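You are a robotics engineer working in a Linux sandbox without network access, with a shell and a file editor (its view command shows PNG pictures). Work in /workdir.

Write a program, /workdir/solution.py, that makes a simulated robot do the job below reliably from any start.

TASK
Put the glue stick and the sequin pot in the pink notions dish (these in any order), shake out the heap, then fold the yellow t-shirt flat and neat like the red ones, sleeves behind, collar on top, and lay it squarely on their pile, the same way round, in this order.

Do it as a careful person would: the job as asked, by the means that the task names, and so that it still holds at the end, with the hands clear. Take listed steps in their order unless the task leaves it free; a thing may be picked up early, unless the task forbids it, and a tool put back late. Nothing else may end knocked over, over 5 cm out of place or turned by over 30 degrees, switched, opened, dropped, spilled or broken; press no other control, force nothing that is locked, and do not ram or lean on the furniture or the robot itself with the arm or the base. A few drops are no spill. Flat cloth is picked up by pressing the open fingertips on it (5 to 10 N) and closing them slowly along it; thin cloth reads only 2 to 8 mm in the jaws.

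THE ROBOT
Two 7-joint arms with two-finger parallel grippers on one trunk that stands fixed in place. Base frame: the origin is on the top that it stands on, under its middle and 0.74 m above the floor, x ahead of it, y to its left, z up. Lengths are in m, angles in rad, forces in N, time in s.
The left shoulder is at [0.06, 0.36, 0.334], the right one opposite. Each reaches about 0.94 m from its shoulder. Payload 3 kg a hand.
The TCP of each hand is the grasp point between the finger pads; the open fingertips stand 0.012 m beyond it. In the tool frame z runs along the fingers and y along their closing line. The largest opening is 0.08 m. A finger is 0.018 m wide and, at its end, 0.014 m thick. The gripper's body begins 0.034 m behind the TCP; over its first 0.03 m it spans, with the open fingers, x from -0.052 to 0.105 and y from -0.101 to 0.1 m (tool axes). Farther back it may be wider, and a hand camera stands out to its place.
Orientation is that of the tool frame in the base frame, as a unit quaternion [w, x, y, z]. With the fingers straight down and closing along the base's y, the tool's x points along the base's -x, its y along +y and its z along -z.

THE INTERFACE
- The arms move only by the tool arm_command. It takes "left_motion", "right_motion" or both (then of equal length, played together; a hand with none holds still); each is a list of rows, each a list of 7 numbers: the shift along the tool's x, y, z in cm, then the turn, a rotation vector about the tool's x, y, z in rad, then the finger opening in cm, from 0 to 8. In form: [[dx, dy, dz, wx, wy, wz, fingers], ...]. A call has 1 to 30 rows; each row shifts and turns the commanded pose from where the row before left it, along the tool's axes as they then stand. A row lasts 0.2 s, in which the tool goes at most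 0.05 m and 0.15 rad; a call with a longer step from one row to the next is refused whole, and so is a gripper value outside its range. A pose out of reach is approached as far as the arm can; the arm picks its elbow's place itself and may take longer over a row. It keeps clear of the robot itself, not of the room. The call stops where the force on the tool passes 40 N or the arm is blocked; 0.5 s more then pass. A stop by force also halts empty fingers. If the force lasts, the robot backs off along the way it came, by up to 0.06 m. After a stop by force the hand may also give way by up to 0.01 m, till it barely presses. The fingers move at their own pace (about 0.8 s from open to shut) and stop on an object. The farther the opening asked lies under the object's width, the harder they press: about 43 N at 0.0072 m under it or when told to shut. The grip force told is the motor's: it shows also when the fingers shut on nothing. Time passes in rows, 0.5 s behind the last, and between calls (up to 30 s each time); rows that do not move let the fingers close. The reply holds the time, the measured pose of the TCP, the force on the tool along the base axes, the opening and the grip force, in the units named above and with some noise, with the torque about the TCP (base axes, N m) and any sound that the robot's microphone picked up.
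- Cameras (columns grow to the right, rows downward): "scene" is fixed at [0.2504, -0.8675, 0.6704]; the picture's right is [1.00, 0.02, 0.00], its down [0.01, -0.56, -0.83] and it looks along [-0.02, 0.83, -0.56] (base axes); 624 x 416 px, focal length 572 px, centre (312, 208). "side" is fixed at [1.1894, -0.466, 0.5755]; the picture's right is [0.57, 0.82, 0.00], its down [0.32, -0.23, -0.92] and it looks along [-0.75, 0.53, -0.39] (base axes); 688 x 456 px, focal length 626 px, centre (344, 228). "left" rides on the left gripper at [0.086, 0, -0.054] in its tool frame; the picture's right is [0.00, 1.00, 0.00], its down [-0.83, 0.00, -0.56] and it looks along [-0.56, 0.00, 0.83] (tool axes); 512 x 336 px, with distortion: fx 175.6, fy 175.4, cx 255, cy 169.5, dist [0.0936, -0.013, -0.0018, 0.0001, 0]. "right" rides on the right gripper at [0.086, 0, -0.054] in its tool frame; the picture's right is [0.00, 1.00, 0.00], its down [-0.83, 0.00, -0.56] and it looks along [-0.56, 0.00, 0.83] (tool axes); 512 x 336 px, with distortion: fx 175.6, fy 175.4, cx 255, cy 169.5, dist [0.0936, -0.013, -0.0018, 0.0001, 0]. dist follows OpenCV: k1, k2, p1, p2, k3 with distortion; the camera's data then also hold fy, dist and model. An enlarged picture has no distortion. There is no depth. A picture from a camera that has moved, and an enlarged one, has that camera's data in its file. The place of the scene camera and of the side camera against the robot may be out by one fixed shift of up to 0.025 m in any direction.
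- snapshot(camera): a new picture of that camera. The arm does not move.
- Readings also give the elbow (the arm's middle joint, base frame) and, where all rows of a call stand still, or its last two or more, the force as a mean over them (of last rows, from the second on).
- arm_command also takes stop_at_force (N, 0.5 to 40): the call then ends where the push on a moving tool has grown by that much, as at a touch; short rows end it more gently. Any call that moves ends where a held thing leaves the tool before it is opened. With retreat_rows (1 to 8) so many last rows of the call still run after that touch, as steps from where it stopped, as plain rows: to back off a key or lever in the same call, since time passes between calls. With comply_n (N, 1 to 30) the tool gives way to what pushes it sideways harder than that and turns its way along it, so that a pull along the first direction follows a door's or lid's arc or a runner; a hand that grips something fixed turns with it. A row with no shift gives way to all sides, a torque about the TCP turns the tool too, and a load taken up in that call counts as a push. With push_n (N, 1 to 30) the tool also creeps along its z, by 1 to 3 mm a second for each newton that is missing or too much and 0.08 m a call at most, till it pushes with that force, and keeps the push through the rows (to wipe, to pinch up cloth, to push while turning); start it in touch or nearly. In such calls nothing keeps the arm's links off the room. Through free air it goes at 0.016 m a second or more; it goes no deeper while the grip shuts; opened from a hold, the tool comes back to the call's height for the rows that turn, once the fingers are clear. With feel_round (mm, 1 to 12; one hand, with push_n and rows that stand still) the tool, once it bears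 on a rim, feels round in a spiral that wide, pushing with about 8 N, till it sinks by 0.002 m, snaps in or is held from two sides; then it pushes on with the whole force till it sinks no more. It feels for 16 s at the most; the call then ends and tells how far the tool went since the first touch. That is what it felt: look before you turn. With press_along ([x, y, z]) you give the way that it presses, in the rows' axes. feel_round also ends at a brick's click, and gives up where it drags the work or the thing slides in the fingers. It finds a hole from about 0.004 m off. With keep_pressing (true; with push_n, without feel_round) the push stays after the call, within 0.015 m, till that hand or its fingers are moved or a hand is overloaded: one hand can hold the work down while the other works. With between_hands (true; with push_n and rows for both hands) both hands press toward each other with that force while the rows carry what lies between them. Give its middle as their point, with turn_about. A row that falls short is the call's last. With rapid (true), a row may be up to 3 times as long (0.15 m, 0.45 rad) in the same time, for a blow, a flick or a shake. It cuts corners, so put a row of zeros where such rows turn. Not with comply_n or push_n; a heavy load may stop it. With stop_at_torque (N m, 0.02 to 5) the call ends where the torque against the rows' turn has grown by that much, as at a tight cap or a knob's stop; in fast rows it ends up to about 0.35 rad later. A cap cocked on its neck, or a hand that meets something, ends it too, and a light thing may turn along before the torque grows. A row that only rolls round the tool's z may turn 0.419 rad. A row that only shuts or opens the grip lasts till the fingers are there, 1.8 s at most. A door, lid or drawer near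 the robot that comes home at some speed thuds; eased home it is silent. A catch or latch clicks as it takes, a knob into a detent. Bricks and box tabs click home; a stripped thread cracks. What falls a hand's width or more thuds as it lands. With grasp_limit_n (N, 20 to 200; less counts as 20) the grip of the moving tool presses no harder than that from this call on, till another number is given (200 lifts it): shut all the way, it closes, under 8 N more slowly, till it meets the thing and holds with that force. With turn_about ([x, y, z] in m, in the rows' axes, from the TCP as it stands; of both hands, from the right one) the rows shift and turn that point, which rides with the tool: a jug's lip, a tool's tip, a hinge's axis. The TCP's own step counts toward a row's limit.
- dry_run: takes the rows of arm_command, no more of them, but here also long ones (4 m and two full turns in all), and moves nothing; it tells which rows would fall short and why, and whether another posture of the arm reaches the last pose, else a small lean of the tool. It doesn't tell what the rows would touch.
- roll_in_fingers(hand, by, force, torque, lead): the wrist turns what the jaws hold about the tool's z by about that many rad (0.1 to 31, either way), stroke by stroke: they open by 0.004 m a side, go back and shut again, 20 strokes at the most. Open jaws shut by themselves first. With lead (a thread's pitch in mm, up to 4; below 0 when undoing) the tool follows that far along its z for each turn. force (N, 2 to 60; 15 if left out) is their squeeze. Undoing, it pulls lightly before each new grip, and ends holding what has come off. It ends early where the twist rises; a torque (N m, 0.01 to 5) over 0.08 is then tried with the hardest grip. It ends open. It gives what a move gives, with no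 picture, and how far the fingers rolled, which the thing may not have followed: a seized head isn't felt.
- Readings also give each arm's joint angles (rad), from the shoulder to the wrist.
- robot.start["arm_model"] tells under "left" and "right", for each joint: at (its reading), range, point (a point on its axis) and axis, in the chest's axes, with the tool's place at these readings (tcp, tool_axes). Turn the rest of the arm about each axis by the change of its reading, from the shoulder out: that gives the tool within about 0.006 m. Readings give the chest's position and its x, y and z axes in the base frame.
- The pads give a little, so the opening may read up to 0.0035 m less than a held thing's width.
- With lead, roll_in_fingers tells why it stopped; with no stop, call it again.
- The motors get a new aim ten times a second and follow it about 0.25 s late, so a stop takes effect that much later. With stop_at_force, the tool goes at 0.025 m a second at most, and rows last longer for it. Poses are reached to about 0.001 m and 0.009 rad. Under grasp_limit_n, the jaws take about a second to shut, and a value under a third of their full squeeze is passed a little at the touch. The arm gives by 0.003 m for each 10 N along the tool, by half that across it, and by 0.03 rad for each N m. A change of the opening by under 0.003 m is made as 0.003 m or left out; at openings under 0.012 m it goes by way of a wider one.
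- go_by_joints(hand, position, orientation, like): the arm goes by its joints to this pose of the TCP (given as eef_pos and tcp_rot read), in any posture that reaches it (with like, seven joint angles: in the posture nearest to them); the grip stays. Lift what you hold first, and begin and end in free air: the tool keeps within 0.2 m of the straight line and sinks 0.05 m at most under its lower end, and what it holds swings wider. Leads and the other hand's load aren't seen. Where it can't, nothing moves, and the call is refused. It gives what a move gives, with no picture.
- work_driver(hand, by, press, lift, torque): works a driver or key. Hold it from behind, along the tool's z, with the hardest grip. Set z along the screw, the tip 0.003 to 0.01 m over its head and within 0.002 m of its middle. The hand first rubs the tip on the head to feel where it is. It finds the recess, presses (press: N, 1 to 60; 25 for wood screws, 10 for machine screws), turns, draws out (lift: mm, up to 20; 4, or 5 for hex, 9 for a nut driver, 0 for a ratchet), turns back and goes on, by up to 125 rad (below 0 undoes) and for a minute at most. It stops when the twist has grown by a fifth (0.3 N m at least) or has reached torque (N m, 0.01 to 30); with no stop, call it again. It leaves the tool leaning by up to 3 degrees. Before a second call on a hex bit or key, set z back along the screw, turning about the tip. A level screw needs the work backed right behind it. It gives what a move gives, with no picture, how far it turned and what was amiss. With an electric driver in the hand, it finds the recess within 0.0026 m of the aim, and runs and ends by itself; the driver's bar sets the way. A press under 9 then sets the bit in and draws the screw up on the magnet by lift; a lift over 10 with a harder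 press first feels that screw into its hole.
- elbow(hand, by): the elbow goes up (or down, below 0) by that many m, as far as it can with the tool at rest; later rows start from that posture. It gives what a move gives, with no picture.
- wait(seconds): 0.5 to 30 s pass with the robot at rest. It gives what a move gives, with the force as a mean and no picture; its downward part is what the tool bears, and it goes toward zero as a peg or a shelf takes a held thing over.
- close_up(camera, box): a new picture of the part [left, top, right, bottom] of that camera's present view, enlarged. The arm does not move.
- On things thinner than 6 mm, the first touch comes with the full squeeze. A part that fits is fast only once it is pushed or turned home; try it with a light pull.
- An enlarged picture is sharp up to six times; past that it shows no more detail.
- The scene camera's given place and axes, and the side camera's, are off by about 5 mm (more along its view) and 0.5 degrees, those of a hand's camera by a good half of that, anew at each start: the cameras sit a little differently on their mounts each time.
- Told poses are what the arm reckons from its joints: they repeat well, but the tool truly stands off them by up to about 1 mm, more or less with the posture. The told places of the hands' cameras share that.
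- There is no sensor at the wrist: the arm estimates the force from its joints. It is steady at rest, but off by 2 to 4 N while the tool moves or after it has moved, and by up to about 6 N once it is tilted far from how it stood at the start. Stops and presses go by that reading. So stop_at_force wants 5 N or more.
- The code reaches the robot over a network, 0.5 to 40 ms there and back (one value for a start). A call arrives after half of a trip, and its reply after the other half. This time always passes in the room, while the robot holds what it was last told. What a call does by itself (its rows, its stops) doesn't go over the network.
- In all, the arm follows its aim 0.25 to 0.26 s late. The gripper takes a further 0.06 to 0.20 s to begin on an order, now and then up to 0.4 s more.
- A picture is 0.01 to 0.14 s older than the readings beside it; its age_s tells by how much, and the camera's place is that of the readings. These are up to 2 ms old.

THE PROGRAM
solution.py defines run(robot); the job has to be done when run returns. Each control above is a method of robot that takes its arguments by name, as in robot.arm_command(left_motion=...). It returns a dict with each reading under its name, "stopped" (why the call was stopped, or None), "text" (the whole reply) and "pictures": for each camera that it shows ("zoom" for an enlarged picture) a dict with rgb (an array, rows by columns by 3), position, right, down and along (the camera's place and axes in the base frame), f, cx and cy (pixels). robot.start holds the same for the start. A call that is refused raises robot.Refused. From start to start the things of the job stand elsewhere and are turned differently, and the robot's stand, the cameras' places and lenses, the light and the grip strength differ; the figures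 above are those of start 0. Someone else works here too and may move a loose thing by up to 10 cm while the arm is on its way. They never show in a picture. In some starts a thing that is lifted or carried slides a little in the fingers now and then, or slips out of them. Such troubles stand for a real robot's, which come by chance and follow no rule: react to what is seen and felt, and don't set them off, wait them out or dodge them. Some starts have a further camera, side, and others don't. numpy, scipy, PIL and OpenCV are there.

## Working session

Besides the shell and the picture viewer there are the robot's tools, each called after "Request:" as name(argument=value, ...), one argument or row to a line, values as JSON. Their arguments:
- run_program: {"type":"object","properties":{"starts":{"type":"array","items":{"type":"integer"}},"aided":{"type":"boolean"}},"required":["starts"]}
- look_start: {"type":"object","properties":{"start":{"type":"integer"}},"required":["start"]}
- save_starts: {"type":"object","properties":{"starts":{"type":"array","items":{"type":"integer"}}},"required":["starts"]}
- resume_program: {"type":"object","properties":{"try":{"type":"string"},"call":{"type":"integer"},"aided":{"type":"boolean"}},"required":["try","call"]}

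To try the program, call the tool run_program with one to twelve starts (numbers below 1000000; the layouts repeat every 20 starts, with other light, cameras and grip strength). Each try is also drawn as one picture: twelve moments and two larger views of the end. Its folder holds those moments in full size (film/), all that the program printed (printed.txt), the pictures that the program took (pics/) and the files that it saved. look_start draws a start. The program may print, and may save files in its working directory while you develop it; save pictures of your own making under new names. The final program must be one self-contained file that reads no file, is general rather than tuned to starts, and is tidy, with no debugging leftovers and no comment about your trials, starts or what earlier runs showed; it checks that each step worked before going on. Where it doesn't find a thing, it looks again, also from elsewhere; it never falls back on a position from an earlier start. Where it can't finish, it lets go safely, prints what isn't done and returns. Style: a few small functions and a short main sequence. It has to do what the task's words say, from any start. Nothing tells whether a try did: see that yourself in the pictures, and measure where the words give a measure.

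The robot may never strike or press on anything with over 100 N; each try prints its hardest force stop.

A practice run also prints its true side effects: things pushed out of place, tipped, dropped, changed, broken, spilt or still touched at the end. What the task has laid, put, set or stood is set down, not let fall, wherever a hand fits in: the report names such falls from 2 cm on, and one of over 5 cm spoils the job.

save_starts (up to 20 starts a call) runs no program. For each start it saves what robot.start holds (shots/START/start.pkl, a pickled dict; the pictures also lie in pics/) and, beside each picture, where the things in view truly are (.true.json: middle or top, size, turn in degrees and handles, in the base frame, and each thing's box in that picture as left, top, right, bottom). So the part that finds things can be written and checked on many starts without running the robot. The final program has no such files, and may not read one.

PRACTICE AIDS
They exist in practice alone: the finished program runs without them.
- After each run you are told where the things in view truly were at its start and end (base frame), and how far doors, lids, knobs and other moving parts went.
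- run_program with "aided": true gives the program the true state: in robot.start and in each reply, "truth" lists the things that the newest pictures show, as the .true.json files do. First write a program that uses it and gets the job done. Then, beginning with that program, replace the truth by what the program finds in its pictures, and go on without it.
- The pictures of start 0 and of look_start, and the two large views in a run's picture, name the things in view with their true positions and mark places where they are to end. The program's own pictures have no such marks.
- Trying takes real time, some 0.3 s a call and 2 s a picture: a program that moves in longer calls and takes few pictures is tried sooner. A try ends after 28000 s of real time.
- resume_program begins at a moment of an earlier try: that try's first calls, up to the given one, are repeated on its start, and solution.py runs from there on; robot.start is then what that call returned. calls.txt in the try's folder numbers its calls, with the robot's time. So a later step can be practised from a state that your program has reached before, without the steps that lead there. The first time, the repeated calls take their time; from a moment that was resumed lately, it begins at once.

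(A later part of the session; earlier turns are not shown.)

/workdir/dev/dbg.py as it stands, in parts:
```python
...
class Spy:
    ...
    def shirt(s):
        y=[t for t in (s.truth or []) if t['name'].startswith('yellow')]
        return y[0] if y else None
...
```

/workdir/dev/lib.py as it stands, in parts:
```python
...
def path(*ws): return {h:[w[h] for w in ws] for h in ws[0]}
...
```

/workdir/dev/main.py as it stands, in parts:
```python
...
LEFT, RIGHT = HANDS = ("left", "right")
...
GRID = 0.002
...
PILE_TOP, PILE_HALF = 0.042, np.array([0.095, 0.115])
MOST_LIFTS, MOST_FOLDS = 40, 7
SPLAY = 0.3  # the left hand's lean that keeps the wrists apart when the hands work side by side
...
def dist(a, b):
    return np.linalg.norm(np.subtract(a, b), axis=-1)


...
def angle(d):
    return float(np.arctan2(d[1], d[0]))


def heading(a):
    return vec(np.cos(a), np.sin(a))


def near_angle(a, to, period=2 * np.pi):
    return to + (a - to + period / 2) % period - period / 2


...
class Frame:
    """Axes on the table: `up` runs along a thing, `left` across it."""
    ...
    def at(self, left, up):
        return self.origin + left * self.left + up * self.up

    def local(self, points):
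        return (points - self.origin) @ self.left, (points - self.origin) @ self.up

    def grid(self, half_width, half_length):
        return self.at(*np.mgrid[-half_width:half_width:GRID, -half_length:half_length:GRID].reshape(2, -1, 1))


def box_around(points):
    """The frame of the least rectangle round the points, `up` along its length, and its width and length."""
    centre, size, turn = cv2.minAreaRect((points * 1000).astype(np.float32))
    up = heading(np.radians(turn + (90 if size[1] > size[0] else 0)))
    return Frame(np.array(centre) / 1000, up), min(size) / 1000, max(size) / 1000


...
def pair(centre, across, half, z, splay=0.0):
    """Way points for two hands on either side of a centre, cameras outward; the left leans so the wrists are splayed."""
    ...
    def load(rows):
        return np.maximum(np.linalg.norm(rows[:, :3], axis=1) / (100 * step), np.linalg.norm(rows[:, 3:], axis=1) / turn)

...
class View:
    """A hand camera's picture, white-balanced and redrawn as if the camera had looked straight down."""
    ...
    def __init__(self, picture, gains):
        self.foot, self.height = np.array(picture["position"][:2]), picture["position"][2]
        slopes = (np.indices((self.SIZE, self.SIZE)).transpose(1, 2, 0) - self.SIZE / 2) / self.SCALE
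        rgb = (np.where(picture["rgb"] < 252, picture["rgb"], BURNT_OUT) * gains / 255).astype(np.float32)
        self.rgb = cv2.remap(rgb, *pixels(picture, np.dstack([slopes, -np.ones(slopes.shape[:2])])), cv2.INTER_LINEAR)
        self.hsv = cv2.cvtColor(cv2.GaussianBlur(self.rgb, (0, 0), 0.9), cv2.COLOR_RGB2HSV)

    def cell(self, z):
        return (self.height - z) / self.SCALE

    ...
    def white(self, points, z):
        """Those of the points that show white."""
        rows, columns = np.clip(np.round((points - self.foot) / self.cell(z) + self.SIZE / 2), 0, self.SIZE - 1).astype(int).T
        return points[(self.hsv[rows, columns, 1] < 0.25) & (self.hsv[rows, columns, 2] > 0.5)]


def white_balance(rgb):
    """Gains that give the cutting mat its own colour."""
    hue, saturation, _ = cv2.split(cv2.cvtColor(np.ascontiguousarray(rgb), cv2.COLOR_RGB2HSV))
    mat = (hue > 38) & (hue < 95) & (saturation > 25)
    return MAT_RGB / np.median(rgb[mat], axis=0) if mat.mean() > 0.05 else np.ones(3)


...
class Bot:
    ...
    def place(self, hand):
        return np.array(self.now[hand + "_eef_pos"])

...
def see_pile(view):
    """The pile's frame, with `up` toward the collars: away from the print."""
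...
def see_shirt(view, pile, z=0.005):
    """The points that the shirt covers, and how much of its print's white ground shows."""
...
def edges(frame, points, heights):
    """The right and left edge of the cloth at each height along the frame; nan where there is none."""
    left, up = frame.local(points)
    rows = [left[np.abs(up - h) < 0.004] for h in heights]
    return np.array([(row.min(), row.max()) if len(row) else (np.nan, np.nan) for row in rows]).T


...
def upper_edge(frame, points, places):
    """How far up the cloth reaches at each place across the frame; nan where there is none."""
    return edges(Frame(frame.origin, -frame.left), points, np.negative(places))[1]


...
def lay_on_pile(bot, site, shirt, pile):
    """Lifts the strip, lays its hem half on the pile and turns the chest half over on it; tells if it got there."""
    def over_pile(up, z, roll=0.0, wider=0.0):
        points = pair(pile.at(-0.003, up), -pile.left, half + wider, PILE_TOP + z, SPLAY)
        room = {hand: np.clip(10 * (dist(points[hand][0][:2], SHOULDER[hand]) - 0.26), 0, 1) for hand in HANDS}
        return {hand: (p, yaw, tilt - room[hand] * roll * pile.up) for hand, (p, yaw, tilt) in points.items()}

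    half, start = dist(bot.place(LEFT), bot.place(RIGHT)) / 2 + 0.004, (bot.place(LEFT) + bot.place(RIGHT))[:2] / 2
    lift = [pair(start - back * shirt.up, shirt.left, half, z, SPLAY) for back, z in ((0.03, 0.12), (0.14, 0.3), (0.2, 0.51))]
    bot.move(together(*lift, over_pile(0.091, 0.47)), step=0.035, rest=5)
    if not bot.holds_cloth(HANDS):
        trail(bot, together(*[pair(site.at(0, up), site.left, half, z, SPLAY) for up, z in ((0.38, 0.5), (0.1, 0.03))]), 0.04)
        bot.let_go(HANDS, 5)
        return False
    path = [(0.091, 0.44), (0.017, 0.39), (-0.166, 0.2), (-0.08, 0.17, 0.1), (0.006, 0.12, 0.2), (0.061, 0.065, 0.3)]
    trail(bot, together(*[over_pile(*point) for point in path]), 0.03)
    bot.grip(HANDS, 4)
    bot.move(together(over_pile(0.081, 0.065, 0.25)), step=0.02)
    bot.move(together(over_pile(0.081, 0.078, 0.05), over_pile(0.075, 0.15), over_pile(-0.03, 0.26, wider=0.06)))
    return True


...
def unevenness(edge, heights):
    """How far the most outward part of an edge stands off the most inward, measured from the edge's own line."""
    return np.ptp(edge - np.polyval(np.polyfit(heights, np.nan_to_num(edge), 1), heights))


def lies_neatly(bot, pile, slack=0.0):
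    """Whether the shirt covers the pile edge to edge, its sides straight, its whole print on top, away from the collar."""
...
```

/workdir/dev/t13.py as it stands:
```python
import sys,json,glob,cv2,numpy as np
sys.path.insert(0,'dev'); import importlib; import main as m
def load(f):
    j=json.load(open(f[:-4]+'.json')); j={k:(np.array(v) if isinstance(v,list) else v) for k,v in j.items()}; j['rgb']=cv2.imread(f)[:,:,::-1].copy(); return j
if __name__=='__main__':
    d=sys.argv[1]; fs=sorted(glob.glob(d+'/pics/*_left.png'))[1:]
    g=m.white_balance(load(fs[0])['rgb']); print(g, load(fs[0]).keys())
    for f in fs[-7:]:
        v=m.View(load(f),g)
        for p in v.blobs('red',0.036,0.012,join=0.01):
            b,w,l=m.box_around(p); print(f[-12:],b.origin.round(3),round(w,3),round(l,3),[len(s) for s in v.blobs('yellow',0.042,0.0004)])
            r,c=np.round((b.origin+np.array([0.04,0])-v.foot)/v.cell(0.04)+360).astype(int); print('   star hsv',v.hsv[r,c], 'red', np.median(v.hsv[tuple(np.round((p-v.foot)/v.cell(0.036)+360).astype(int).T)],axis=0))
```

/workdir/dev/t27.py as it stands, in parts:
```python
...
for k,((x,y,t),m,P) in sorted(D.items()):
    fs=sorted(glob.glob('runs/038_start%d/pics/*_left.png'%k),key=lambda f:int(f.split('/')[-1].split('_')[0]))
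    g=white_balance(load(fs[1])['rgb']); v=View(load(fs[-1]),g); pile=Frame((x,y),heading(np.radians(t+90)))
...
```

View /workdir/dev/out/s.png

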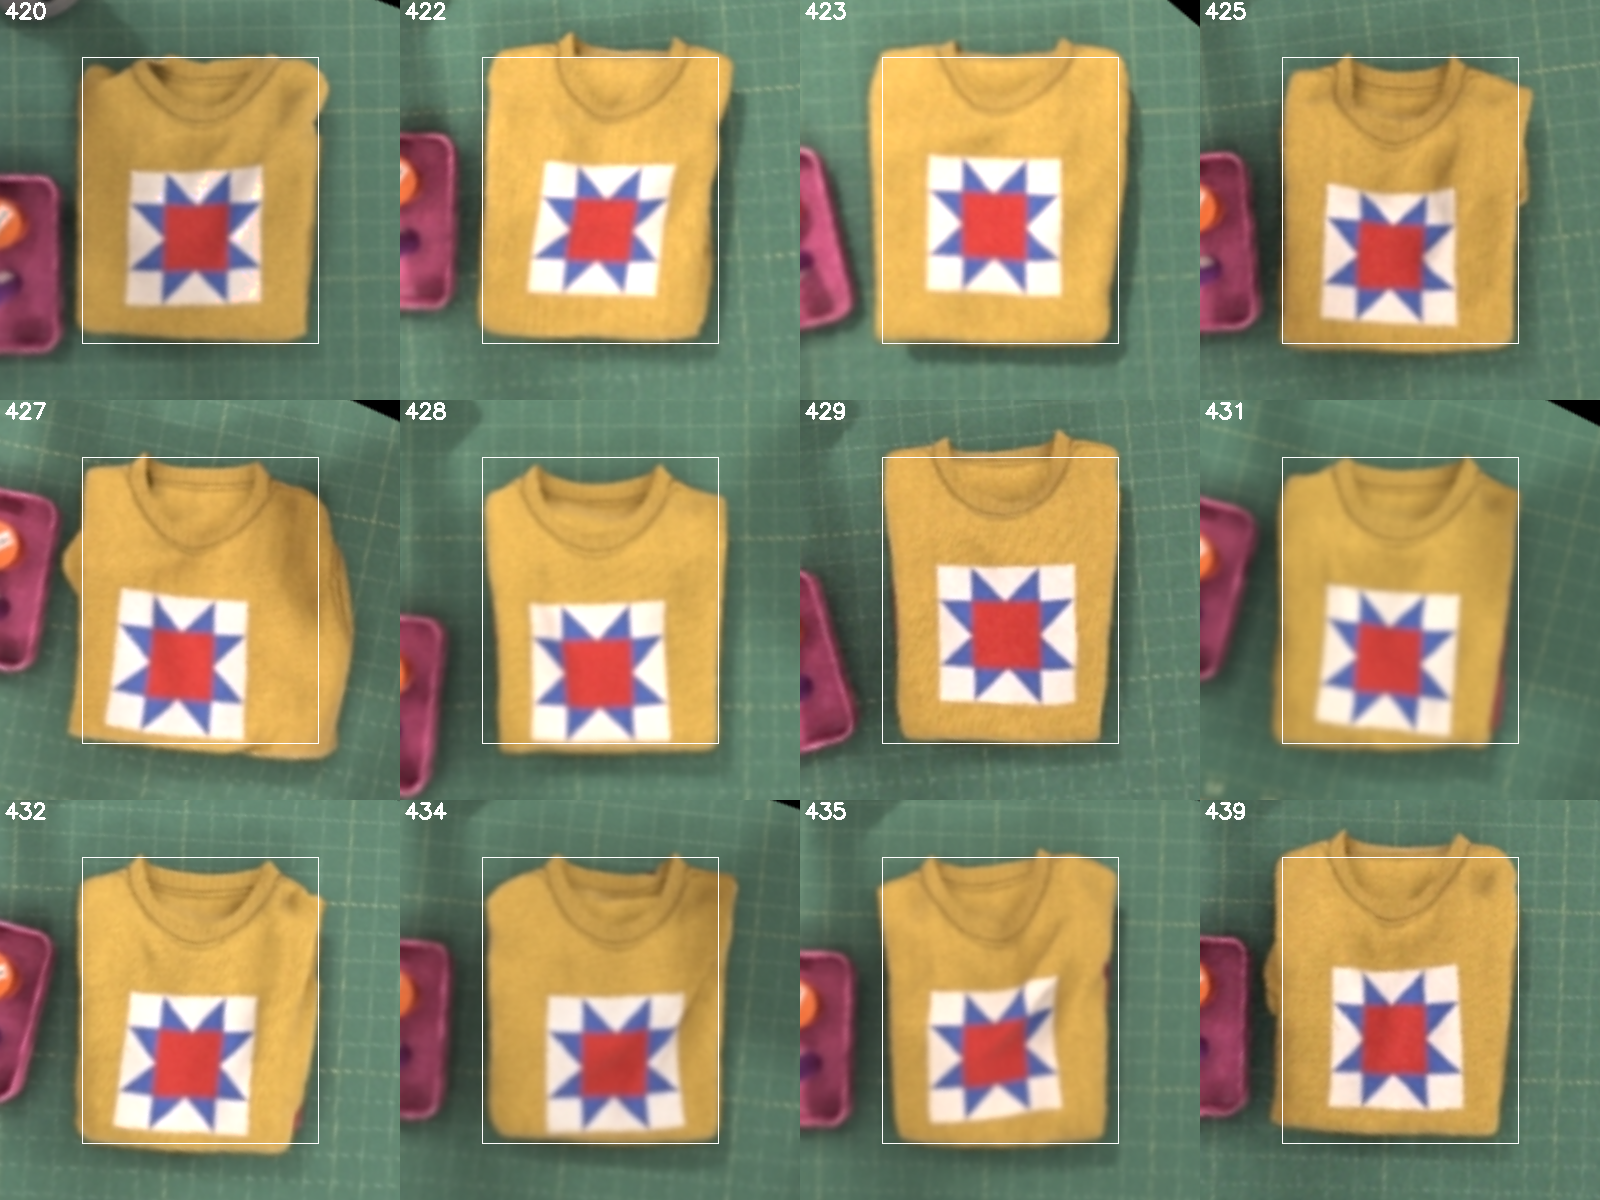

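View /workdir/runs/038_start427/film.png

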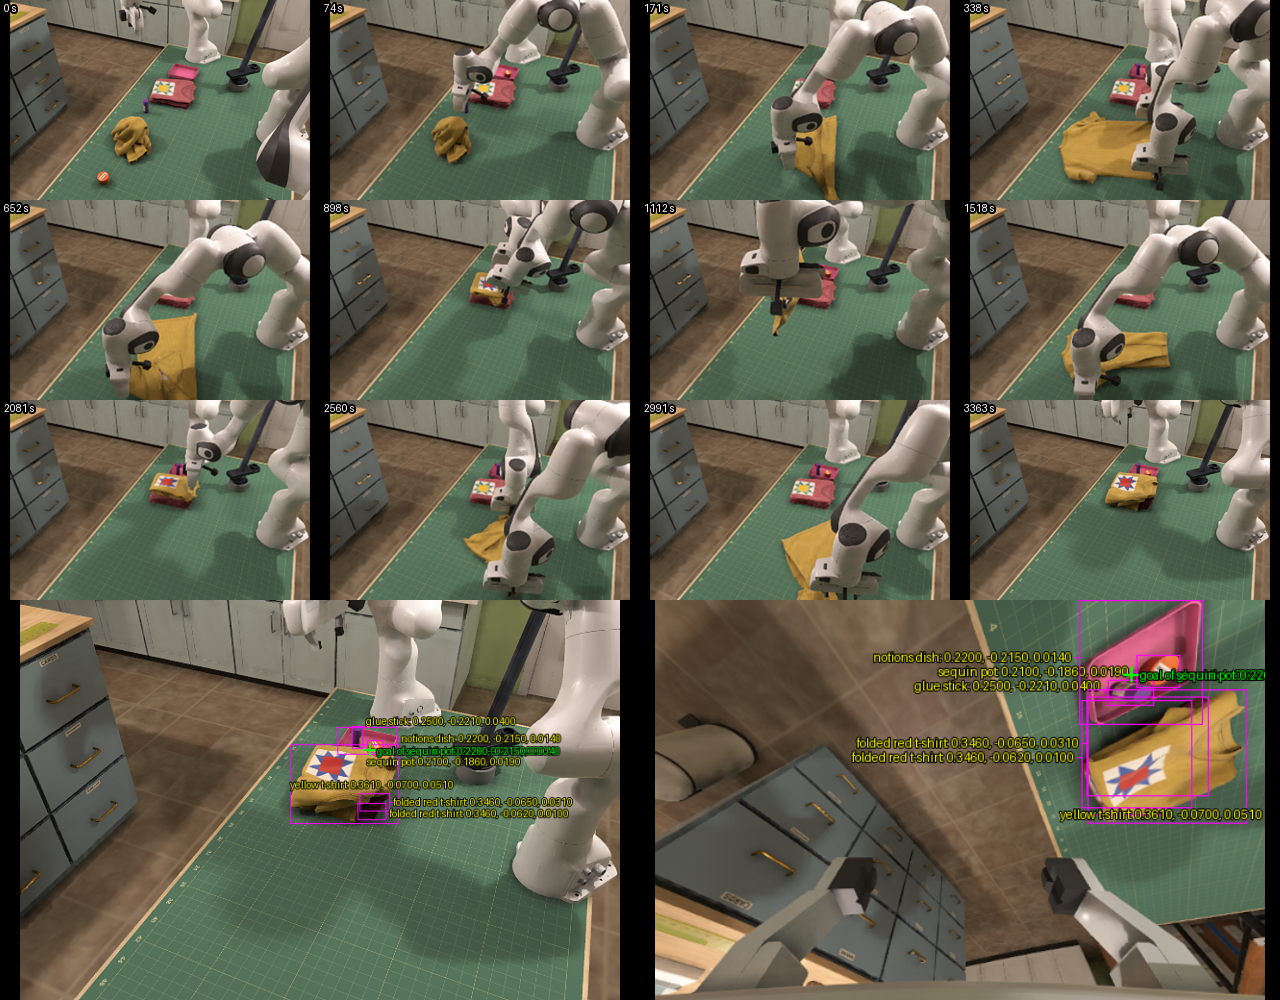

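```bash
cd /workdir && cat > dev/t28.py <<'E'
import sys,glob,json; sys.path.insert(0,'/workdir/dev')
from main import *
from t13 import load
import io,contextlib
with contextlib.redirect_stdout(io.StringIO()):
    from t22c import D
class B:
    def look(s,*a,**k): return s.v
ims=[]
for k in map(int,sys.argv[1:]):
    (x,y,t),m,P=D[k]; true=Frame((x,y),heading(np.radians(t+90)))
    fs=sorted(glob.glob('runs/038_start%d/pics/*_left.png'%k),key=lambda f:int(f.split('/')[-1].split('_')[0]))
    g=white_balance(load(fs[1])['rgb']); pile=None; prev=None; strip=None
    for f in fs[2:]:
        j=json.load(open(f[:-4]+'.json')); p=np.array(j['position']); n=f.split('/')[-1].split('_')[0]
        near=dist(p[:2],true.origin)<0.06
        if near and 0.36<p[2]<0.5:
            v=View(load(f),g); sp=see_pile(v) if p[2]<0.41 else None
            if p[2]<0.41:
                if sp: pile=sp; strip=prev; print(k,n,'pile',np.round(1000*np.array(true.local(sp.origin))),round(np.degrees(near_angle(angle(sp.up)-angle(true.up),0)),1))
                continue
            b=B(); b.v=v; c=see_shirt(v,pile,0.054)
            if c is None: continue
            H=np.arange(-0.08,0.085,0.005); E=np.abs(edges(pile,c.points,H)); ext=np.array([(q.max(),-q.min()) for q in pile.local(c.points)])
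            col=upper_edge(pile,c.points,np.arange(-0.06,0.07,0.02))
            r=(int(lies_neatly(b,pile,0.008)),int(lies_neatly(b,pile)))
            print(k,n,r,'ext',np.round(ext*1000).tolist(),'minside',np.round(1000*E.min(1)),'unev',[np.round(1000*unevenness(e,H)) .item() for e in E],'collar',np.round(1000*col.min()),'print',round(len(v.white(pile.grid(0.08,0.085)-0.025*pile.up,0.054))*GRID**2,4))
            L,U=np.meshgrid(np.arange(0.16,-0.16,-0.00128),np.arange(0.16,-0.16,-0.00128)); q=true.origin+L[...,None]*true.left+U[...,None]*true.up
            rc=((q-v.foot)/v.cell(0.054)+360).astype(np.float32); im=np.ascontiguousarray(np.clip(cv2.remap(v.rgb,rc[...,1],rc[...,0],1)*255,0,255).astype(np.uint8)[:,:,::-1])
            cv2.rectangle(im,(125-74,125-89),(125+74,125+89),(255,255,255),1); cv2.putText(im,'%d:%s %s'%(k,n,r),(4,14),0,0.5,(255,255,255),1)
            if strip:
                w=View(load(strip),g); cc=see_shirt(w,pile); box=box_around(cc.points)[0]; up=box.up*np.sign(box.up[0]); box=Frame(box.origin,up)
                L,U=np.meshgrid(np.arange(0.16,-0.16,-0.00128),np.arange(0.23,-0.23,-0.00128)); q=box.origin+L[...,None]*box.left+U[...,None]*box.up
                rc=((q-w.foot)/w.cell(0.005)+360).astype(np.float32); i2=np.clip(cv2.remap(w.rgb,rc[...,1],rc[...,0],1)*255,0,255).astype(np.uint8)[:,:,::-1]; strip=None
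            else: i2=np.zeros((360,im.shape[1],3),np.uint8)
            ims.append(np.vstack([i2,im]))
        elif p[2]>0.45: prev=f
while len(ims)%7: ims.append(ims[0]*0)
cv2.imwrite('dev/out/s.png',np.vstack([np.hstack(ims[i:i+7]) for i in range(0,len(ims),7)]))
E
python dev/t28.py 427 429 431 435; grep -c "" runs/038_start427/calls.txt; sed -n 300,304p runs/038_start427/calls.txt | cut -c1-250
```

```text
1785
300 530.2 s snapshot
301 533.1 s arm_command
302 533.1 s snapshot
303 537.6 s arm_command
304 538.4 s arm_commandTraceback (most recent call last):
  File "/workdir/dev/t28.py", line 22, in <module>
    b=B(); b.v=v; c=see_shirt(v,pile,0.054)
                    ~~~~~~~~~^^^^^^^^^^^^^^
  File "/workdir/dev/main.py", line 535, in see_shirt
    parts = [p for p in parts if len(p) * view.cell(z) ** 2 > 0.006 or dist(p.mean(0), pile.origin) > 0.13]
                                                                                       ^^^^^^^^^^^
AttributeError: 'NoneType' object has no attribute 'origin'
```

View /workdir/dev/out/s.png

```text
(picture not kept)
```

```bash
cd /workdir && python - <<'E'
import glob,json,collections
fs=sorted(glob.glob('runs/038_start427/pics/*_left.png'),key=lambda f:int(f.split('/')[-1].split('_')[0]))
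print(len(fs),fs[-1])
for f in fs:
    p=json.load(open(f[:-4]+'.json'))['position']
    if abs(p[0]-.346)<.1 and abs(p[1]+.065)<.1: print(f[-14:],[round(x,3) for x in p])
E
```

```text
272 runs/038_start427/pics/1864_left.png
s/005_left.png [0.335, 0.028, 0.577]
s/013_left.png [0.337, 0.029, 0.578]
s/017_left.png [0.336, 0.03, 0.577]
s/039_left.png [0.266, -0.125, 0.213]
s/047_left.png [0.268, -0.126, 0.171]
s/054_left.png [0.335, 0.028, 0.576]
s/058_left.png [0.339, 0.029, 0.577]
s/071_left.png [0.309, -0.16, 0.24]
s/078_left.png [0.309, -0.16, 0.2]
s/088_left.png [0.334, 0.028, 0.578]
s/090_left.png [0.348, -0.064, 0.436]
s/306_left.png [0.347, -0.067, 0.437]
s/327_left.png [0.348, -0.066, 0.477]
s/332_left.png [0.286, 0.003, 0.548]
s/536_left.png [0.346, -0.067, 0.436]
s/556_left.png [0.348, -0.067, 0.477]
s/562_left.png [0.279, 0.006, 0.547]
s/887_left.png [0.348, -0.066, 0.437]
s/907_left.png [0.348, -0.067, 0.477]
s/938_left.png [0.349, -0.067, 0.477]
s/943_left.png [0.276, -0.009, 0.547]
/1135_left.png [0.348, -0.066, 0.436]
/1153_left.png [0.347, -0.066, 0.477]
/1181_left.png [0.346, -0.067, 0.477]
/1187_left.png [0.28, -0.01, 0.547]
/1346_left.png [0.348, -0.068, 0.438]
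/1364_left.png [0.347, -0.067, 0.477]
/1390_left.png [0.348, -0.068, 0.477]
/1395_left.png [0.282, 0.006, 0.548]
/1610_left.png [0.346, -0.066, 0.439]
/1629_left.png [0.347, -0.066, 0.478]
/1635_left.png [0.274, -0.005, 0.547]
/1847_left.png [0.347, -0.066, 0.438]
/1864_left.png [0.347, -0.065, 0.478]
```

```bash
cd /workdir && sed -i 's/0.36<p\[2\]<0.5:/0.42<p[2]<0.49:/; s/p\[2\]<0.41/p[2]<0.455/g; s/elif p\[2\]>0.45/elif p[2]>0.5/' dev/t28.py && python dev/t28.py 427 429 431 435
```

```text
427 090 pile [ 0. -3.] -1.2
427 306 pile [ 0. -2.] -1.2
427 327 (0, 0) ext [[99.0, 108.0], [118.0, 116.0]] minside [100.  85.] unev [8.0, 15.0] collar 103.0 print 0.0062
427 536 pile [ 0. -2.] -1.1
427 556 (0, 0) ext [[99.0, 104.0], [131.0, 115.0]] minside [77. 94.] unev [18.0, 3.0] collar 117.0 print 0.0059
427 887 pile [ 1. -2.] -1.2
427 907 (1, 0) ext [[90.0, 90.0], [116.0, 117.0]] minside [67. 83.] unev [3.0, 5.0] collar 105.0 print 0.0061
427 938 (1, 0) ext [[94.0, 88.0], [120.0, 117.0]] minside [66. 85.] unev [6.0, 7.0] collar 111.0 print 0.006
427 1135 pile [ 0. -2.] -1.1
427 1153 (1, 0) ext [[102.0, 102.0], [120.0, 119.0]] minside [69. 96.] unev [6.0, 2.0] collar 106.0 print 0.0065
427 1181 (1, 0) ext [[100.0, 97.0], [118.0, 119.0]] minside [67. 95.] unev [4.0, 4.0] collar 106.0 print 0.0061
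427 1346 pile [ 1. -2.] -1.1
427 1364 (1, 0) ext [[93.0, 116.0], [114.0, 114.0]] minside [94. 83.] unev [2.0, 5.0] collar 106.0 print 0.0062
427 1390 (1, 0) ext [[95.0, 116.0], [121.0, 113.0]] minside [96. 85.] unev [3.0, 3.0] collar 109.0 print 0.0064
427 1610 pile [ 1. -2.] -1.3
427 1629 (0, 0) ext [[99.0, 106.0], [122.0, 116.0]] minside [84. 92.] unev [19.0, 2.0] collar 111.0 print 0.0058
427 1847 pile [ 1. -2.] -1.2
427 1864 (0, 0) ext [[111.0, 122.0], [115.0, 120.0]] minside [98. 95.] unev [16.0, 17.0] collar 100.0 print 0.0064
429 077 pile [3. 3.] -0.2
429 243 pile [1. 2.] -0.2
429 262 (0, 0) ext [[107.0, 106.0], [127.0, 112.0]] minside [91. 96.] unev [13.0, 12.0] collar 96.0 print 0.006
429 506 pile [0. 3.] -0.2
429 524 (1, 1) ext [[89.0, 95.0], [132.0, 115.0]] minside [84. 77.] unev [2.0, 6.0] collar 116.0 print 0.0062
429 551 (1, 1) ext [[93.0, 95.0], [130.0, 116.0]] minside [83. 82.] unev [2.0, 3.0] collar 113.0 print 0.0063
431 100 pile [ 2. -2.] -1.3
431 292 pile [ 2. -2.] -1.3
431 311 (0, 0) ext [[86.0, 109.0], [117.0, 116.0]] minside [91. 76.] unev [16.0, 2.0] collar 103.0 print 0.0065
431 594 pile [ 2. -2.] -1.3
431 613 (1, 1) ext [[97.0, 95.0], [115.0, 112.0]] minside [79. 92.] unev [3.0, 3.0] collar 106.0 print 0.0068
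431 640 (1, 1) ext [[97.0, 94.0], [115.0, 116.0]] minside [77. 93.] unev [4.0, 3.0] collar 105.0 print 0.0065
435 085 pile [ 1. -2.] -0.8
435 289 pile [-0. -2.] -0.7
435 309 (0, 0) ext [[104.0, 108.0], [129.0, 122.0]] minside [88. 95.] unev [23.0, 4.0] collar 89.0 print 0.0057
435 491 pile [-0. -2.] -0.5
435 510 (0, 0) ext [[94.0, 103.0], [116.0, 117.0]] minside [91. 88.] unev [10.0, 6.0] collar 78.0 print 0.0057
435 685 pile [-0. -2.] -0.8
435 704 (1, 1) ext [[98.0, 87.0], [115.0, 116.0]] minside [79. 84.] unev [8.0, 5.0] collar 102.0 print 0.0056
435 733 (1, 1) ext [[98.0, 90.0], [119.0, 114.0]] minside [82. 85.] unev [5.0, 3.0] collar 108.0 print 0.0056
```

View /workdir/dev/out/s.png

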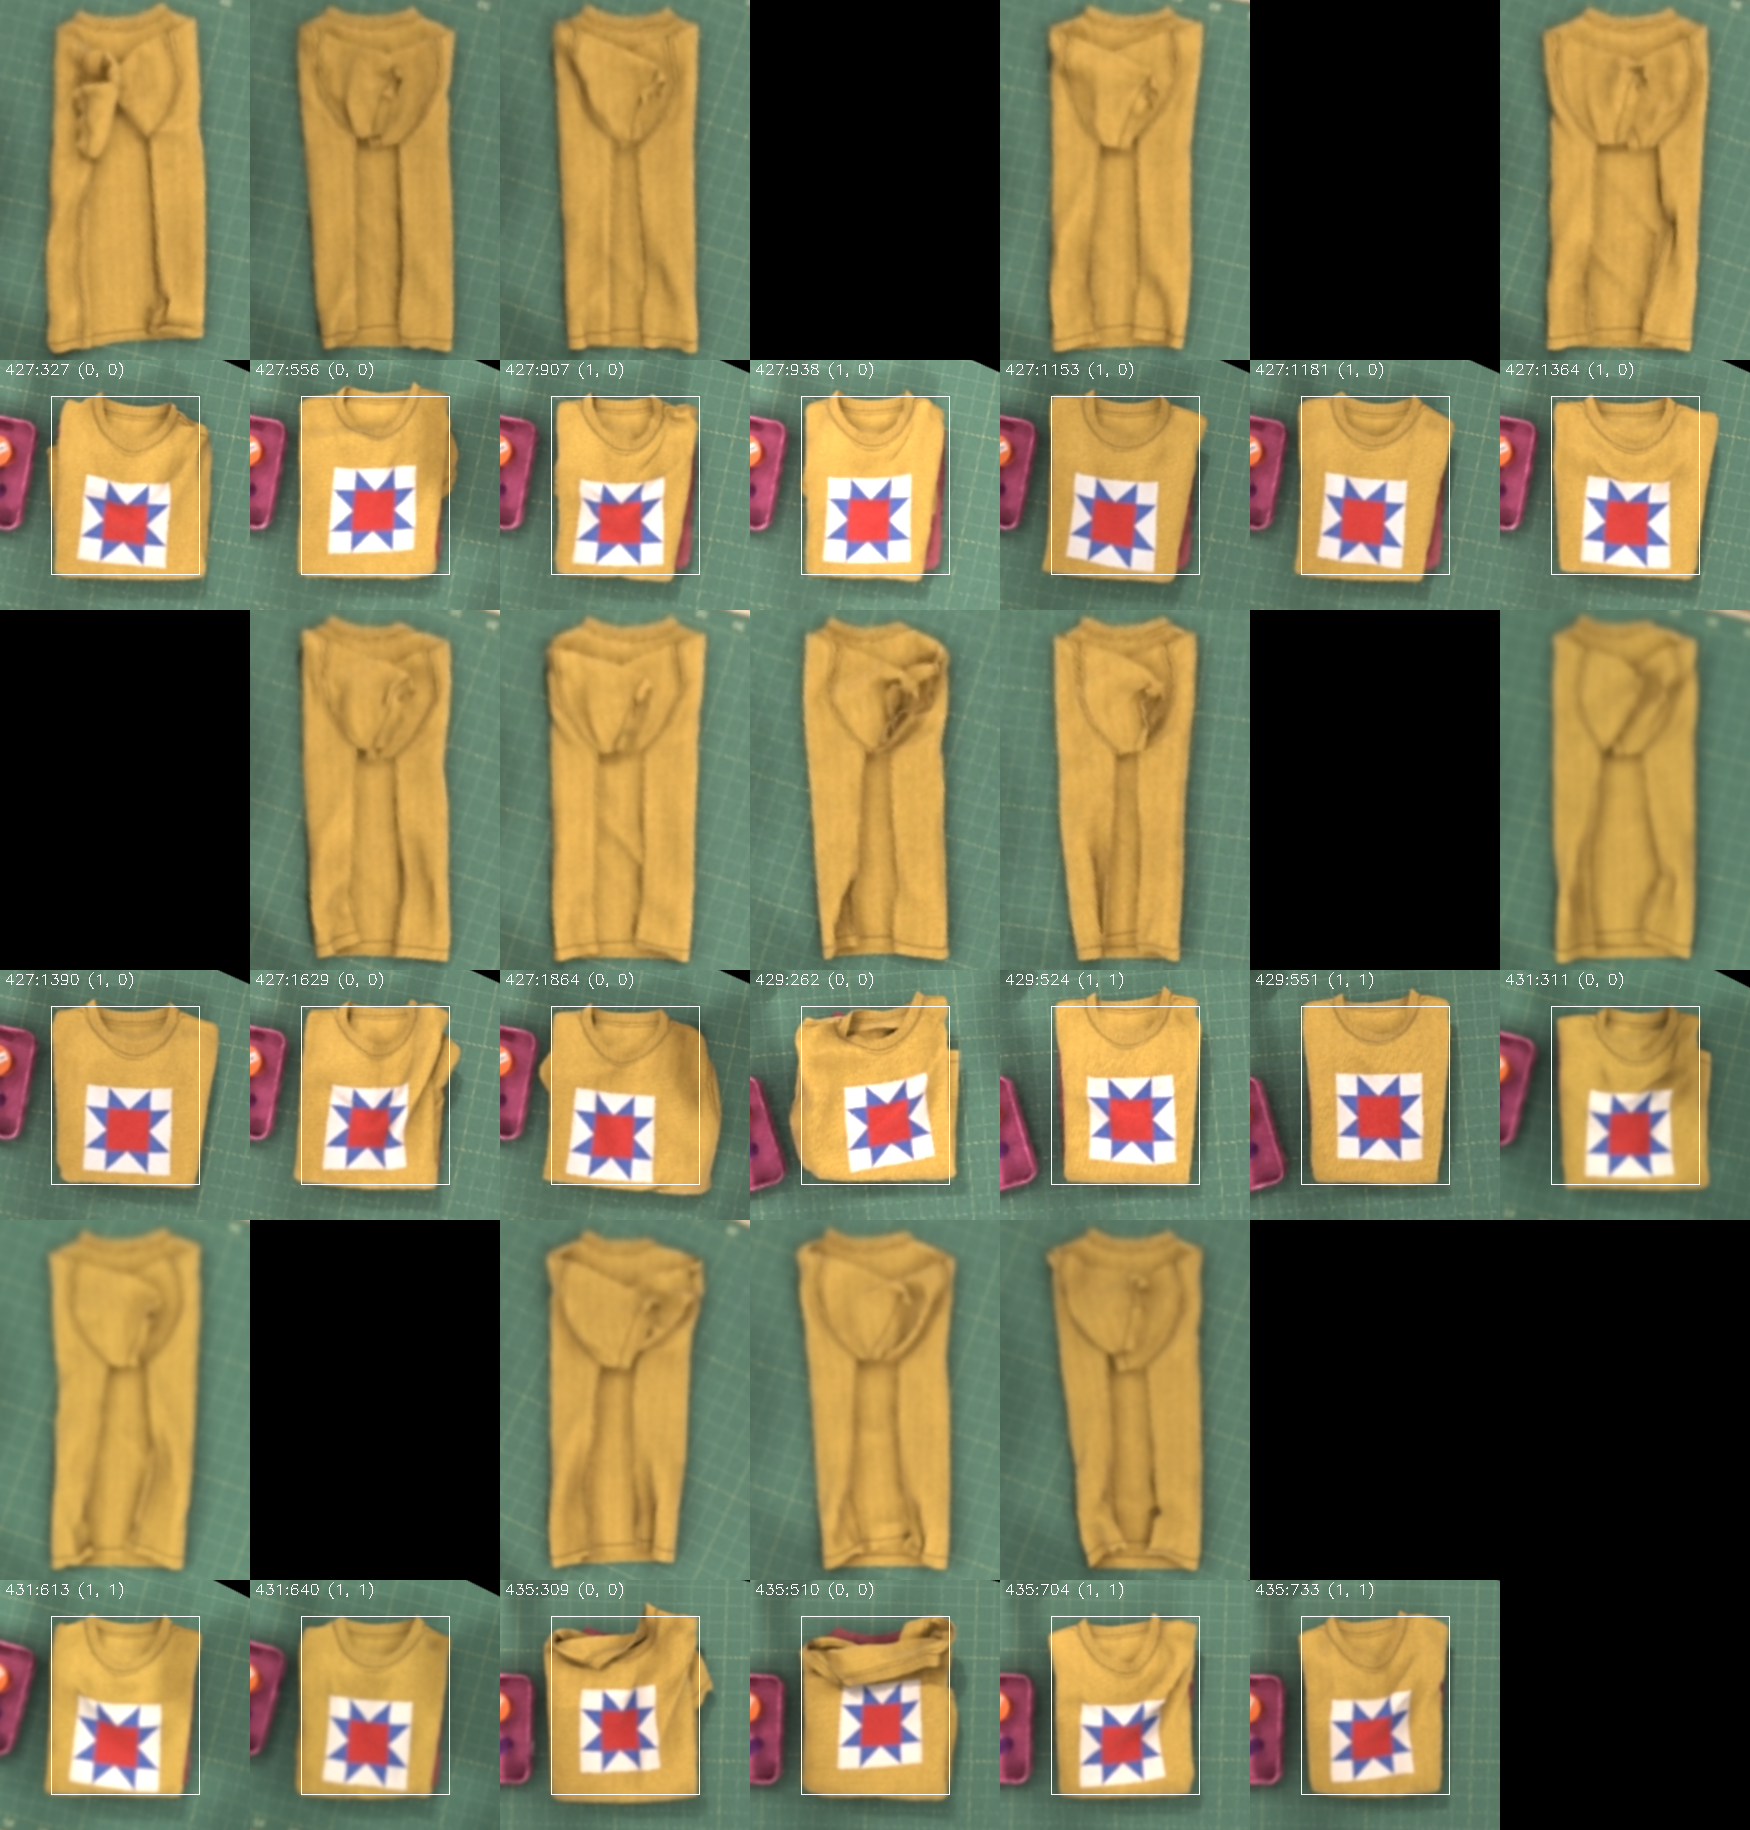

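```bash
cd /workdir && cat > dev/t29.py <<'E'
import sys,glob,json,pickle,io,contextlib; sys.path.insert(0,'/workdir/dev')
from main import *
from t13 import load
with contextlib.redirect_stdout(io.StringIO()):
    import t22,t22b,t22c
rows=[]
def measure(name,v,true):
    c=see_shirt(v,true,0.054); H=np.arange(-0.08,0.085,0.005); E=edges(true,c.points,H)
    if np.isnan(E).any() or max(unevenness(e,H) for e in E)>0.013: return
    s,o=np.polyfit(H,E.mean(0),1); X=np.arange(-0.06,0.065,0.01)
    left,up=true.local(c.points); bot=np.array([up[np.abs(left-x)<0.004].min() for x in X])
    rows.append((np.degrees(s),-np.degrees(np.polyfit(X,bot,1)[0]),1000*o,1000*(up.max()+up.min())/2,np.degrees(angle(true.up))-90)); print(name,np.round(rows[-1],1))
for run,M in (('035',t22),('037',t22b)):
    for k,((x,y,t),m,P) in M.D.items():
        for f in sorted(glob.glob('runs/%s_start%d/end*.pkl'%(run,k)))[-1::-2]:
            pic,g,o,u,T,r=pickle.load(open(f,'rb')); measure(f[5:],View(pic,g),Frame((x,y),heading(np.radians(t+90))))
for k,((x,y,t),m,P) in t22c.D.items():
    fs=sorted(glob.glob('runs/038_start%d/pics/*_left.png'%k),key=lambda f:int(f.split('/')[-1].split('_')[0])); g=white_balance(load(fs[1])['rgb'])
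    for f in [fs[-1]] if k!=427 else ['runs/038_start427/pics/%d_left.png'%n for n in (938,1181,1390)]:
        measure(f[5:],View(load(f),g),Frame((x,y),heading(np.radians(t+90))))
R=np.array(rows); print('n',len(R),'mean [midline deg, fold line deg, across mm, along mm]',R.mean(0).round(1),'sd',R.std(0).round(1))
E
python dev/t29.py
```

```text
035_start286/end2.pkl [-1.5 -0.1  1.8  4.8 90. ]
035_start298/end2.pkl [-0.2 -0.3 -1.8  8.9 79. ]
035_start297/end2.pkl [ 2.2  0.9  2.   3.3 46. ]
035_start282/end4.pkl [ 2.1  1.8 -1.3  1.7 41. ]
035_start282/end2.pkl [-6.3  1.   8.3  5.  41. ]
035_start285/end4.pkl [-1.5  0.6  4.3  1.6 38. ]
035_start288/end2.pkl [-2.9  0.   2.9  5.9 45. ]
035_start289/end2.pkl [-3.1 -0.8  2.   6.6 40. ]
035_start291/end2.pkl [-1.9 -1.9  2.1 15.9 58. ]
035_start294/end2.pkl [-4.  -2.7  3.6  3.  50. ]
035_start295/end2.pkl [ 0.2 -1.8 -2.8  7.3 47. ]
035_start299/end4.pkl [-4.7  2.3 11.7  8.9 47. ]
037_start300/end2.pkl [-0.3  2.2 -4.4  1.8 44. ]
037_start301/end2.pkl [-5.4  0.1  7.6 -6.2 40. ]
037_start304/end2.pkl [ -1.7 -19.   -2.1   1.4  51. ]
037_start307/end2.pkl [-3.2 -2.3 -1.1  2.5 57. ]
037_start310/end2.pkl [-1.3 -1.  -0.1  8.1 53. ]
037_start312/end6.pkl [-4.2 -4.4 -6.7  7.  48. ]
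037_start312/end4.pkl [-5.6  5.7 -2.4  6.7 48. ]
037_start313/end2.pkl [-4.4 -2.1 -2.1  6.5 47. ]
037_start316/end2.pkl [ 2.1 -3.3 -2.1  2.1 48. ]
037_start303/end4.pkl [ 1.1  0.8  7.3 -4.4 87. ]
037_start303/end2.pkl [-7.2  0.  11.2 -5.1 87. ]
037_start306/end2.pkl [-0.6  1.8 10.3 13.2 90. ]
037_start317/end3.pkl [-0.6 -1.5 -5.4 10.1 45. ]
037_start318/end4.pkl [-2.5 -0.1  8.  -1.4 79. ]
037_start318/end2.pkl [-1.  -0.8 11.4  3.3 79. ]
038_start420/pics/282_left.png [-2.4 -2.2  3.2  1.3 44. ]
038_start422/pics/428_left.png [-3.9 -0.9  1.1 10.1 41. ]
038_start423/pics/378_left.png [-1.8 -1.3  1.8  5.  87. ]
038_start425/pics/308_left.png [-3.3 -0.6 -0.7 -3.6 38. ]
038_start427/pics/938_left.png [-4.  -1.2  5.5 -0.8 57. ]
038_start427/pics/1181_left.png [-5.9 -0.7  6.9 -1.9 57. ]
038_start427/pics/1390_left.png [-3.1 -2.6 -8.6  1.3 57. ]
038_start428/pics/316_left.png [ 0.6 13.3 -5.4 -7.5 45. ]
038_start429/pics/551_left.png [-0.6 -1.3 -2.1  9.7 40. ]
038_start431/pics/640_left.png [-3.7  1.3  6.  -3.4 60. ]
038_start432/pics/378_left.png [-2.6 -1.5  2.9 -3.9 48. ]
038_start434/pics/305_left.png [ -1.7 -15.5  -4.8   0.3  51. ]
038_start435/pics/733_left.png [ 0.9  0.8  2.3  0.4 47. ]
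038_start439/pics/320_left.png [-1.8 -0.7  7.3 13.  47. ]
n 41 mean [midline deg, fold line deg, across mm, along mm] [-2.2 -0.9  1.9  3.4 54.7] sd [ 2.3  4.6  5.2  5.5 15.9]
```

```bash
cd /workdir && cp solution.py dev/main_038.py && python - <<'E'
s=open('dev/main.py').read()
def rep(a,b):
    global s
    assert s.count(a)==1,(s.count(a),a)
    s=s.replace(a,b)
rep("MOST_LIFTS, MOST_FOLDS = 40, 7","MOST_LIFTS, MOST_FOLDS = 40, 12")
rep("points = pair(pile.at(-0.003, up), -pile.left, half + wider, PILE_TOP + z, SPLAY)","points = pair(aim.at(0, up), -aim.left, half + wider, PILE_TOP + z, SPLAY)")
rep("tilt - room[hand] * roll * pile.up)","tilt - room[hand] * roll * aim.up)")
rep("""    half, start = dist(bot.place(LEFT), bot.place(RIGHT)) / 2 + 0.004, (bot.place(LEFT) + bot.place(RIGHT))[:2] / 2
    lift = [pair(start - back * shirt.up, shirt.left, half, z, SPLAY) for back, z in ((0.03, 0.12), (0.14, 0.3), (0.2, 0.51))]
""","""    aim = Frame(pile.at(-0.004, 0), pile.up + 0.03 * pile.left)  # the cloth settles a little off the hands' path
    half, held = dist(bot.place(LEFT), bot.place(RIGHT)) / 2 + 0.004, (bot.place(LEFT) + bot.place(RIGHT))[:2] / 2
    lift = [pair(held - back * shirt.up, shirt.left, half, z, SPLAY) for back, z in ((0.03, 0.12), (0.14, 0.3), (0.2, 0.51))]
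""")
open('dev/main.py','w').write(s)
E
cp dev/main.py solution.py; diff dev/main_038.py solution.py; python -c "import solution"
```

```text
35c35
< MOST_LIFTS, MOST_FOLDS = 40, 7
---
> MOST_LIFTS, MOST_FOLDS = 40, 12
942c942
<         points = pair(pile.at(-0.003, up), -pile.left, half + wider, PILE_TOP + z, SPLAY)
---
>         points = pair(aim.at(0, up), -aim.left, half + wider, PILE_TOP + z, SPLAY)
944c944
<         return {hand: (p, yaw, tilt - room[hand] * roll * pile.up) for hand, (p, yaw, tilt) in points.items()}
---
>         return {hand: (p, yaw, tilt - room[hand] * roll * aim.up) for hand, (p, yaw, tilt) in points.items()}
946,947c946,948
<     half, start = dist(bot.place(LEFT), bot.place(RIGHT)) / 2 + 0.004, (bot.place(LEFT) + bot.place(RIGHT))[:2] / 2
<     lift = [pair(start - back * shirt.up, shirt.left, half, z, SPLAY) for back, z in ((0.03, 0.12), (0.14, 0.3), (0.2, 0.51))]
---
>     aim = Frame(pile.at(-0.004, 0), pile.up + 0.03 * pile.left)  # the cloth settles a little off the hands' path
>     half, held = dist(bot.place(LEFT), bot.place(RIGHT)) / 2 + 0.004, (bot.place(LEFT) + bot.place(RIGHT))[:2] / 2
>     lift = [pair(held - back * shirt.up, shirt.left, half, z, SPLAY) for back, z in ((0.03, 0.12), (0.14, 0.3), (0.2, 0.51))]
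```

Request:
run_program(
  starts=[447,451,443],
)

```text
start 447: the program ran to its end; ended at 834 s after 464 calls; force stops 0; side effects: none; picture: runs/039_start447/film.png
truly, at the start (base frame, m): glue stick middle [0.525, 0.003, 0.036], turned 35.0 degrees; pink notions dish top [0.22, -0.215, 0.004], turned 47.0 degrees; sequin pot middle [0.801, 0.304, 0.015], turned 34.0 degrees; yellow t-shirt middle [0.642, 0.151, 0.032], its own corners (two of the hem, then the upper outer ends) [[0.701, 0.099, 0.001], [0.644, 0.143, 0.001], [0.676, 0.255, 0.001], [0.626, 0.058, 0.001]], the middle of its top edge [0.598, 0.226, 0.005], 21% lying open; folded red t-shirt middle [0.346, -0.065, 0.031], turned 57.0 degrees; folded red t-shirt middle [0.346, -0.062, 0.01], turned 55.0 degrees
truly, at the end (base frame, m): glue stick middle [0.244, -0.222, 0.04], turned -62.0 degrees; pink notions dish top [0.219, -0.214, 0.004], turned 47.0 degrees; sequin pot middle [0.202, -0.186, 0.019], turned -95.0 degrees; yellow t-shirt middle [0.349, -0.074, 0.054], its own corners (two of the hem, then the upper outer ends) [[0.262, -0.063, 0.048], [0.297, -0.063, 0.051], [0.33, -0.009, 0.049], [0.335, -0.023, 0.066]], the middle of its top edge [0.263, 0.008, 0.043], 28% lying open; folded red t-shirt middle [0.346, -0.065, 0.031], turned 57.0 degrees; folded red t-shirt middle [0.346, -0.062, 0.01], turned 55.0 degrees; notions dish middle [0.219, -0.214, 0.014], turned 47.0 degrees
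truly, parts that move: brown carton back bottom flap turns from 90 (shut) to 0 (open) degrees: 0 at the start, 0 to 0 on the way, 0 at the end; brown carton right bottom flap turns from 90 (shut) to 0 (open) degrees: -0 at the start, -0 to -0 on the way, -0 at the end; quilting frame front left post lock turns from 0 (shut) to 80 (open) degrees: -0 at the start, -0 to -0 on the way, -0 at the end

start 451: the program ran to its end; ended at 626 s after 351 calls; force stops 0; side effects: none; picture: runs/039_start451/film.png
truly, at the start (base frame, m): glue stick middle [0.546, -0.013, 0.036], turned 53.0 degrees; pink notions dish top [0.234, -0.232, 0.004], turned 45.0 degrees; sequin pot middle [0.8, 0.302, 0.015], turned 54.0 degrees; yellow t-shirt middle [0.659, 0.16, 0.032], its own corners (two of the hem, then the upper outer ends) [[0.6, 0.212, 0.001], [0.658, 0.168, 0.001], [0.625, 0.055, 0.001], [0.675, 0.253, 0.001]], the middle of its top edge [0.703, 0.085, 0.005], 21% lying open; folded red t-shirt middle [0.351, -0.069, 0.031], turned 60.0 degrees; folded red t-shirt middle [0.351, -0.066, 0.01], turned 57.0 degrees; notions dish middle [0.234, -0.232, 0.014], turned 45.0 degrees
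truly, at the end (base frame, m): glue stick middle [0.265, -0.241, 0.04], turned -44.0 degrees; pink notions dish top [0.234, -0.232, 0.004], turned 45.0 degrees; sequin pot middle [0.223, -0.203, 0.019], turned -75.0 degrees; yellow t-shirt middle [0.349, -0.073, 0.052], its own corners (two of the hem, then the upper outer ends) [[0.255, -0.06, 0.051], [0.297, -0.01, 0.051], [0.299, -0.049, 0.046], [0.343, -0.037, 0.059]], the middle of its top edge [0.251, -0.005, 0.042], 30% lying open; folded red t-shirt middle [0.351, -0.069, 0.031], turned 60.0 degrees; folded red t-shirt middle [0.351, -0.066, 0.01], turned 57.0 degrees; notions dish middle [0.234, -0.232, 0.014], turned 45.0 degrees
truly, parts that move: brown carton back bottom flap turns from 90 (shut) to 0 (open) degrees: 0 at the start, 0 to 0 on the way, 0 at the end; brown carton right bottom flap turns from 90 (shut) to 0 (open) degrees: -0 at the start, -0 to -0 on the way, -0 at the end; brown carton front bottom flap turns from 90 (shut) to 0 (open) degrees: 0 at the start, 0 to 0 on the way, 0 at the end; brown carton left bottom flap turns from 90 (shut) to 0 (open) degrees: 0 at the start, 0 to 0 on the way, 0 at the end; quilting frame back left post lock turns from 0 (shut) to 80 (open) degrees: -0 at the start, -0 to -0 on the way, -0 at the end

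start 443: the program ran to its end; ended at 813 s after 448 calls; force stops 0; side effects: none; picture: runs/039_start443/film.png
truly, at the start (base frame, m): glue stick middle [0.649, 0.111, 0.036], turned 110.0 degrees; pink notions dish top [0.539, -0.247, 0.004], turned 100.0 degrees; sequin pot middle [0.594, 0.536, 0.015], turned 71.0 degrees; yellow t-shirt middle [0.603, 0.329, 0.032], its own corners (two of the hem, then the upper outer ends) [[0.524, 0.325, 0.001], [0.596, 0.334, 0.001], [0.652, 0.231, 0.001], [0.548, 0.406, 0.001]], the middle of its top edge [0.687, 0.307, 0.005], 21% lying open; folded red t-shirt middle [0.504, -0.045, 0.031], turned 87.0 degrees; notions dish middle [0.539, -0.247, 0.014], turned 100.0 degrees; folded red t-shirt middle [0.506, -0.033, 0.01], turned 84.0 degrees; brown carton back bottom flap middle [0.611, -0.21, -0.144], turned to 0.0 degrees (shut 90.0, open 0.0); label feeder middle [0.579, 0.02, -0.117], turned 90.0 degrees; brown carton right bottom flap middle [0.607, -0.175, -0.15], turned to -0.0 degrees (shut 90.0, open 0.0)
truly, at the end (base frame, m): glue stick middle [0.557, -0.227, 0.04], turned 55.0 degrees; pink notions dish top [0.537, -0.246, 0.004], turned 100.0 degrees; sequin pot middle [0.504, -0.242, 0.019], turned -31.0 degrees; yellow t-shirt middle [0.504, -0.044, 0.053], its own corners (two of the hem, then the upper outer ends) [[0.438, -0.054, 0.051], [0.432, -0.016, 0.047], [0.45, 0.01, 0.053], [0.475, -0.103, 0.051]], the middle of its top edge [0.386, -0.041, 0.034], 28% lying open; folded red t-shirt middle [0.504, -0.045, 0.031], turned 87.0 degrees; folded red t-shirt middle [0.506, -0.033, 0.01], turned 84.0 degrees; notions dish middle [0.537, -0.246, 0.014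], turned 100.0 degrees
truly, parts that move: brown carton back bottom flap turns from 90 (shut) to 0 (open) degrees: 0 at the start, 0 to 0 on the way, 0 at the end; brown carton right bottom flap turns from 90 (shut) to 0 (open) degrees: -0 at the start, -0 to -0 on the way, -0 at the end; brown carton front bottom flap turns from 90 (shut) to 0 (open) degrees: 0 at the start, 0 to 0 on the way, 0 at the end; brown carton left bottom flap turns from 90 (shut) to 0 (open) degrees: 0 at the start, 0 to 0 on the way, 0 at the end; quilting frame front left post lock turns from 0 (shut) to 80 (open) degrees: -0 at the start, -0 to -0 on the way, -0 at the end
```

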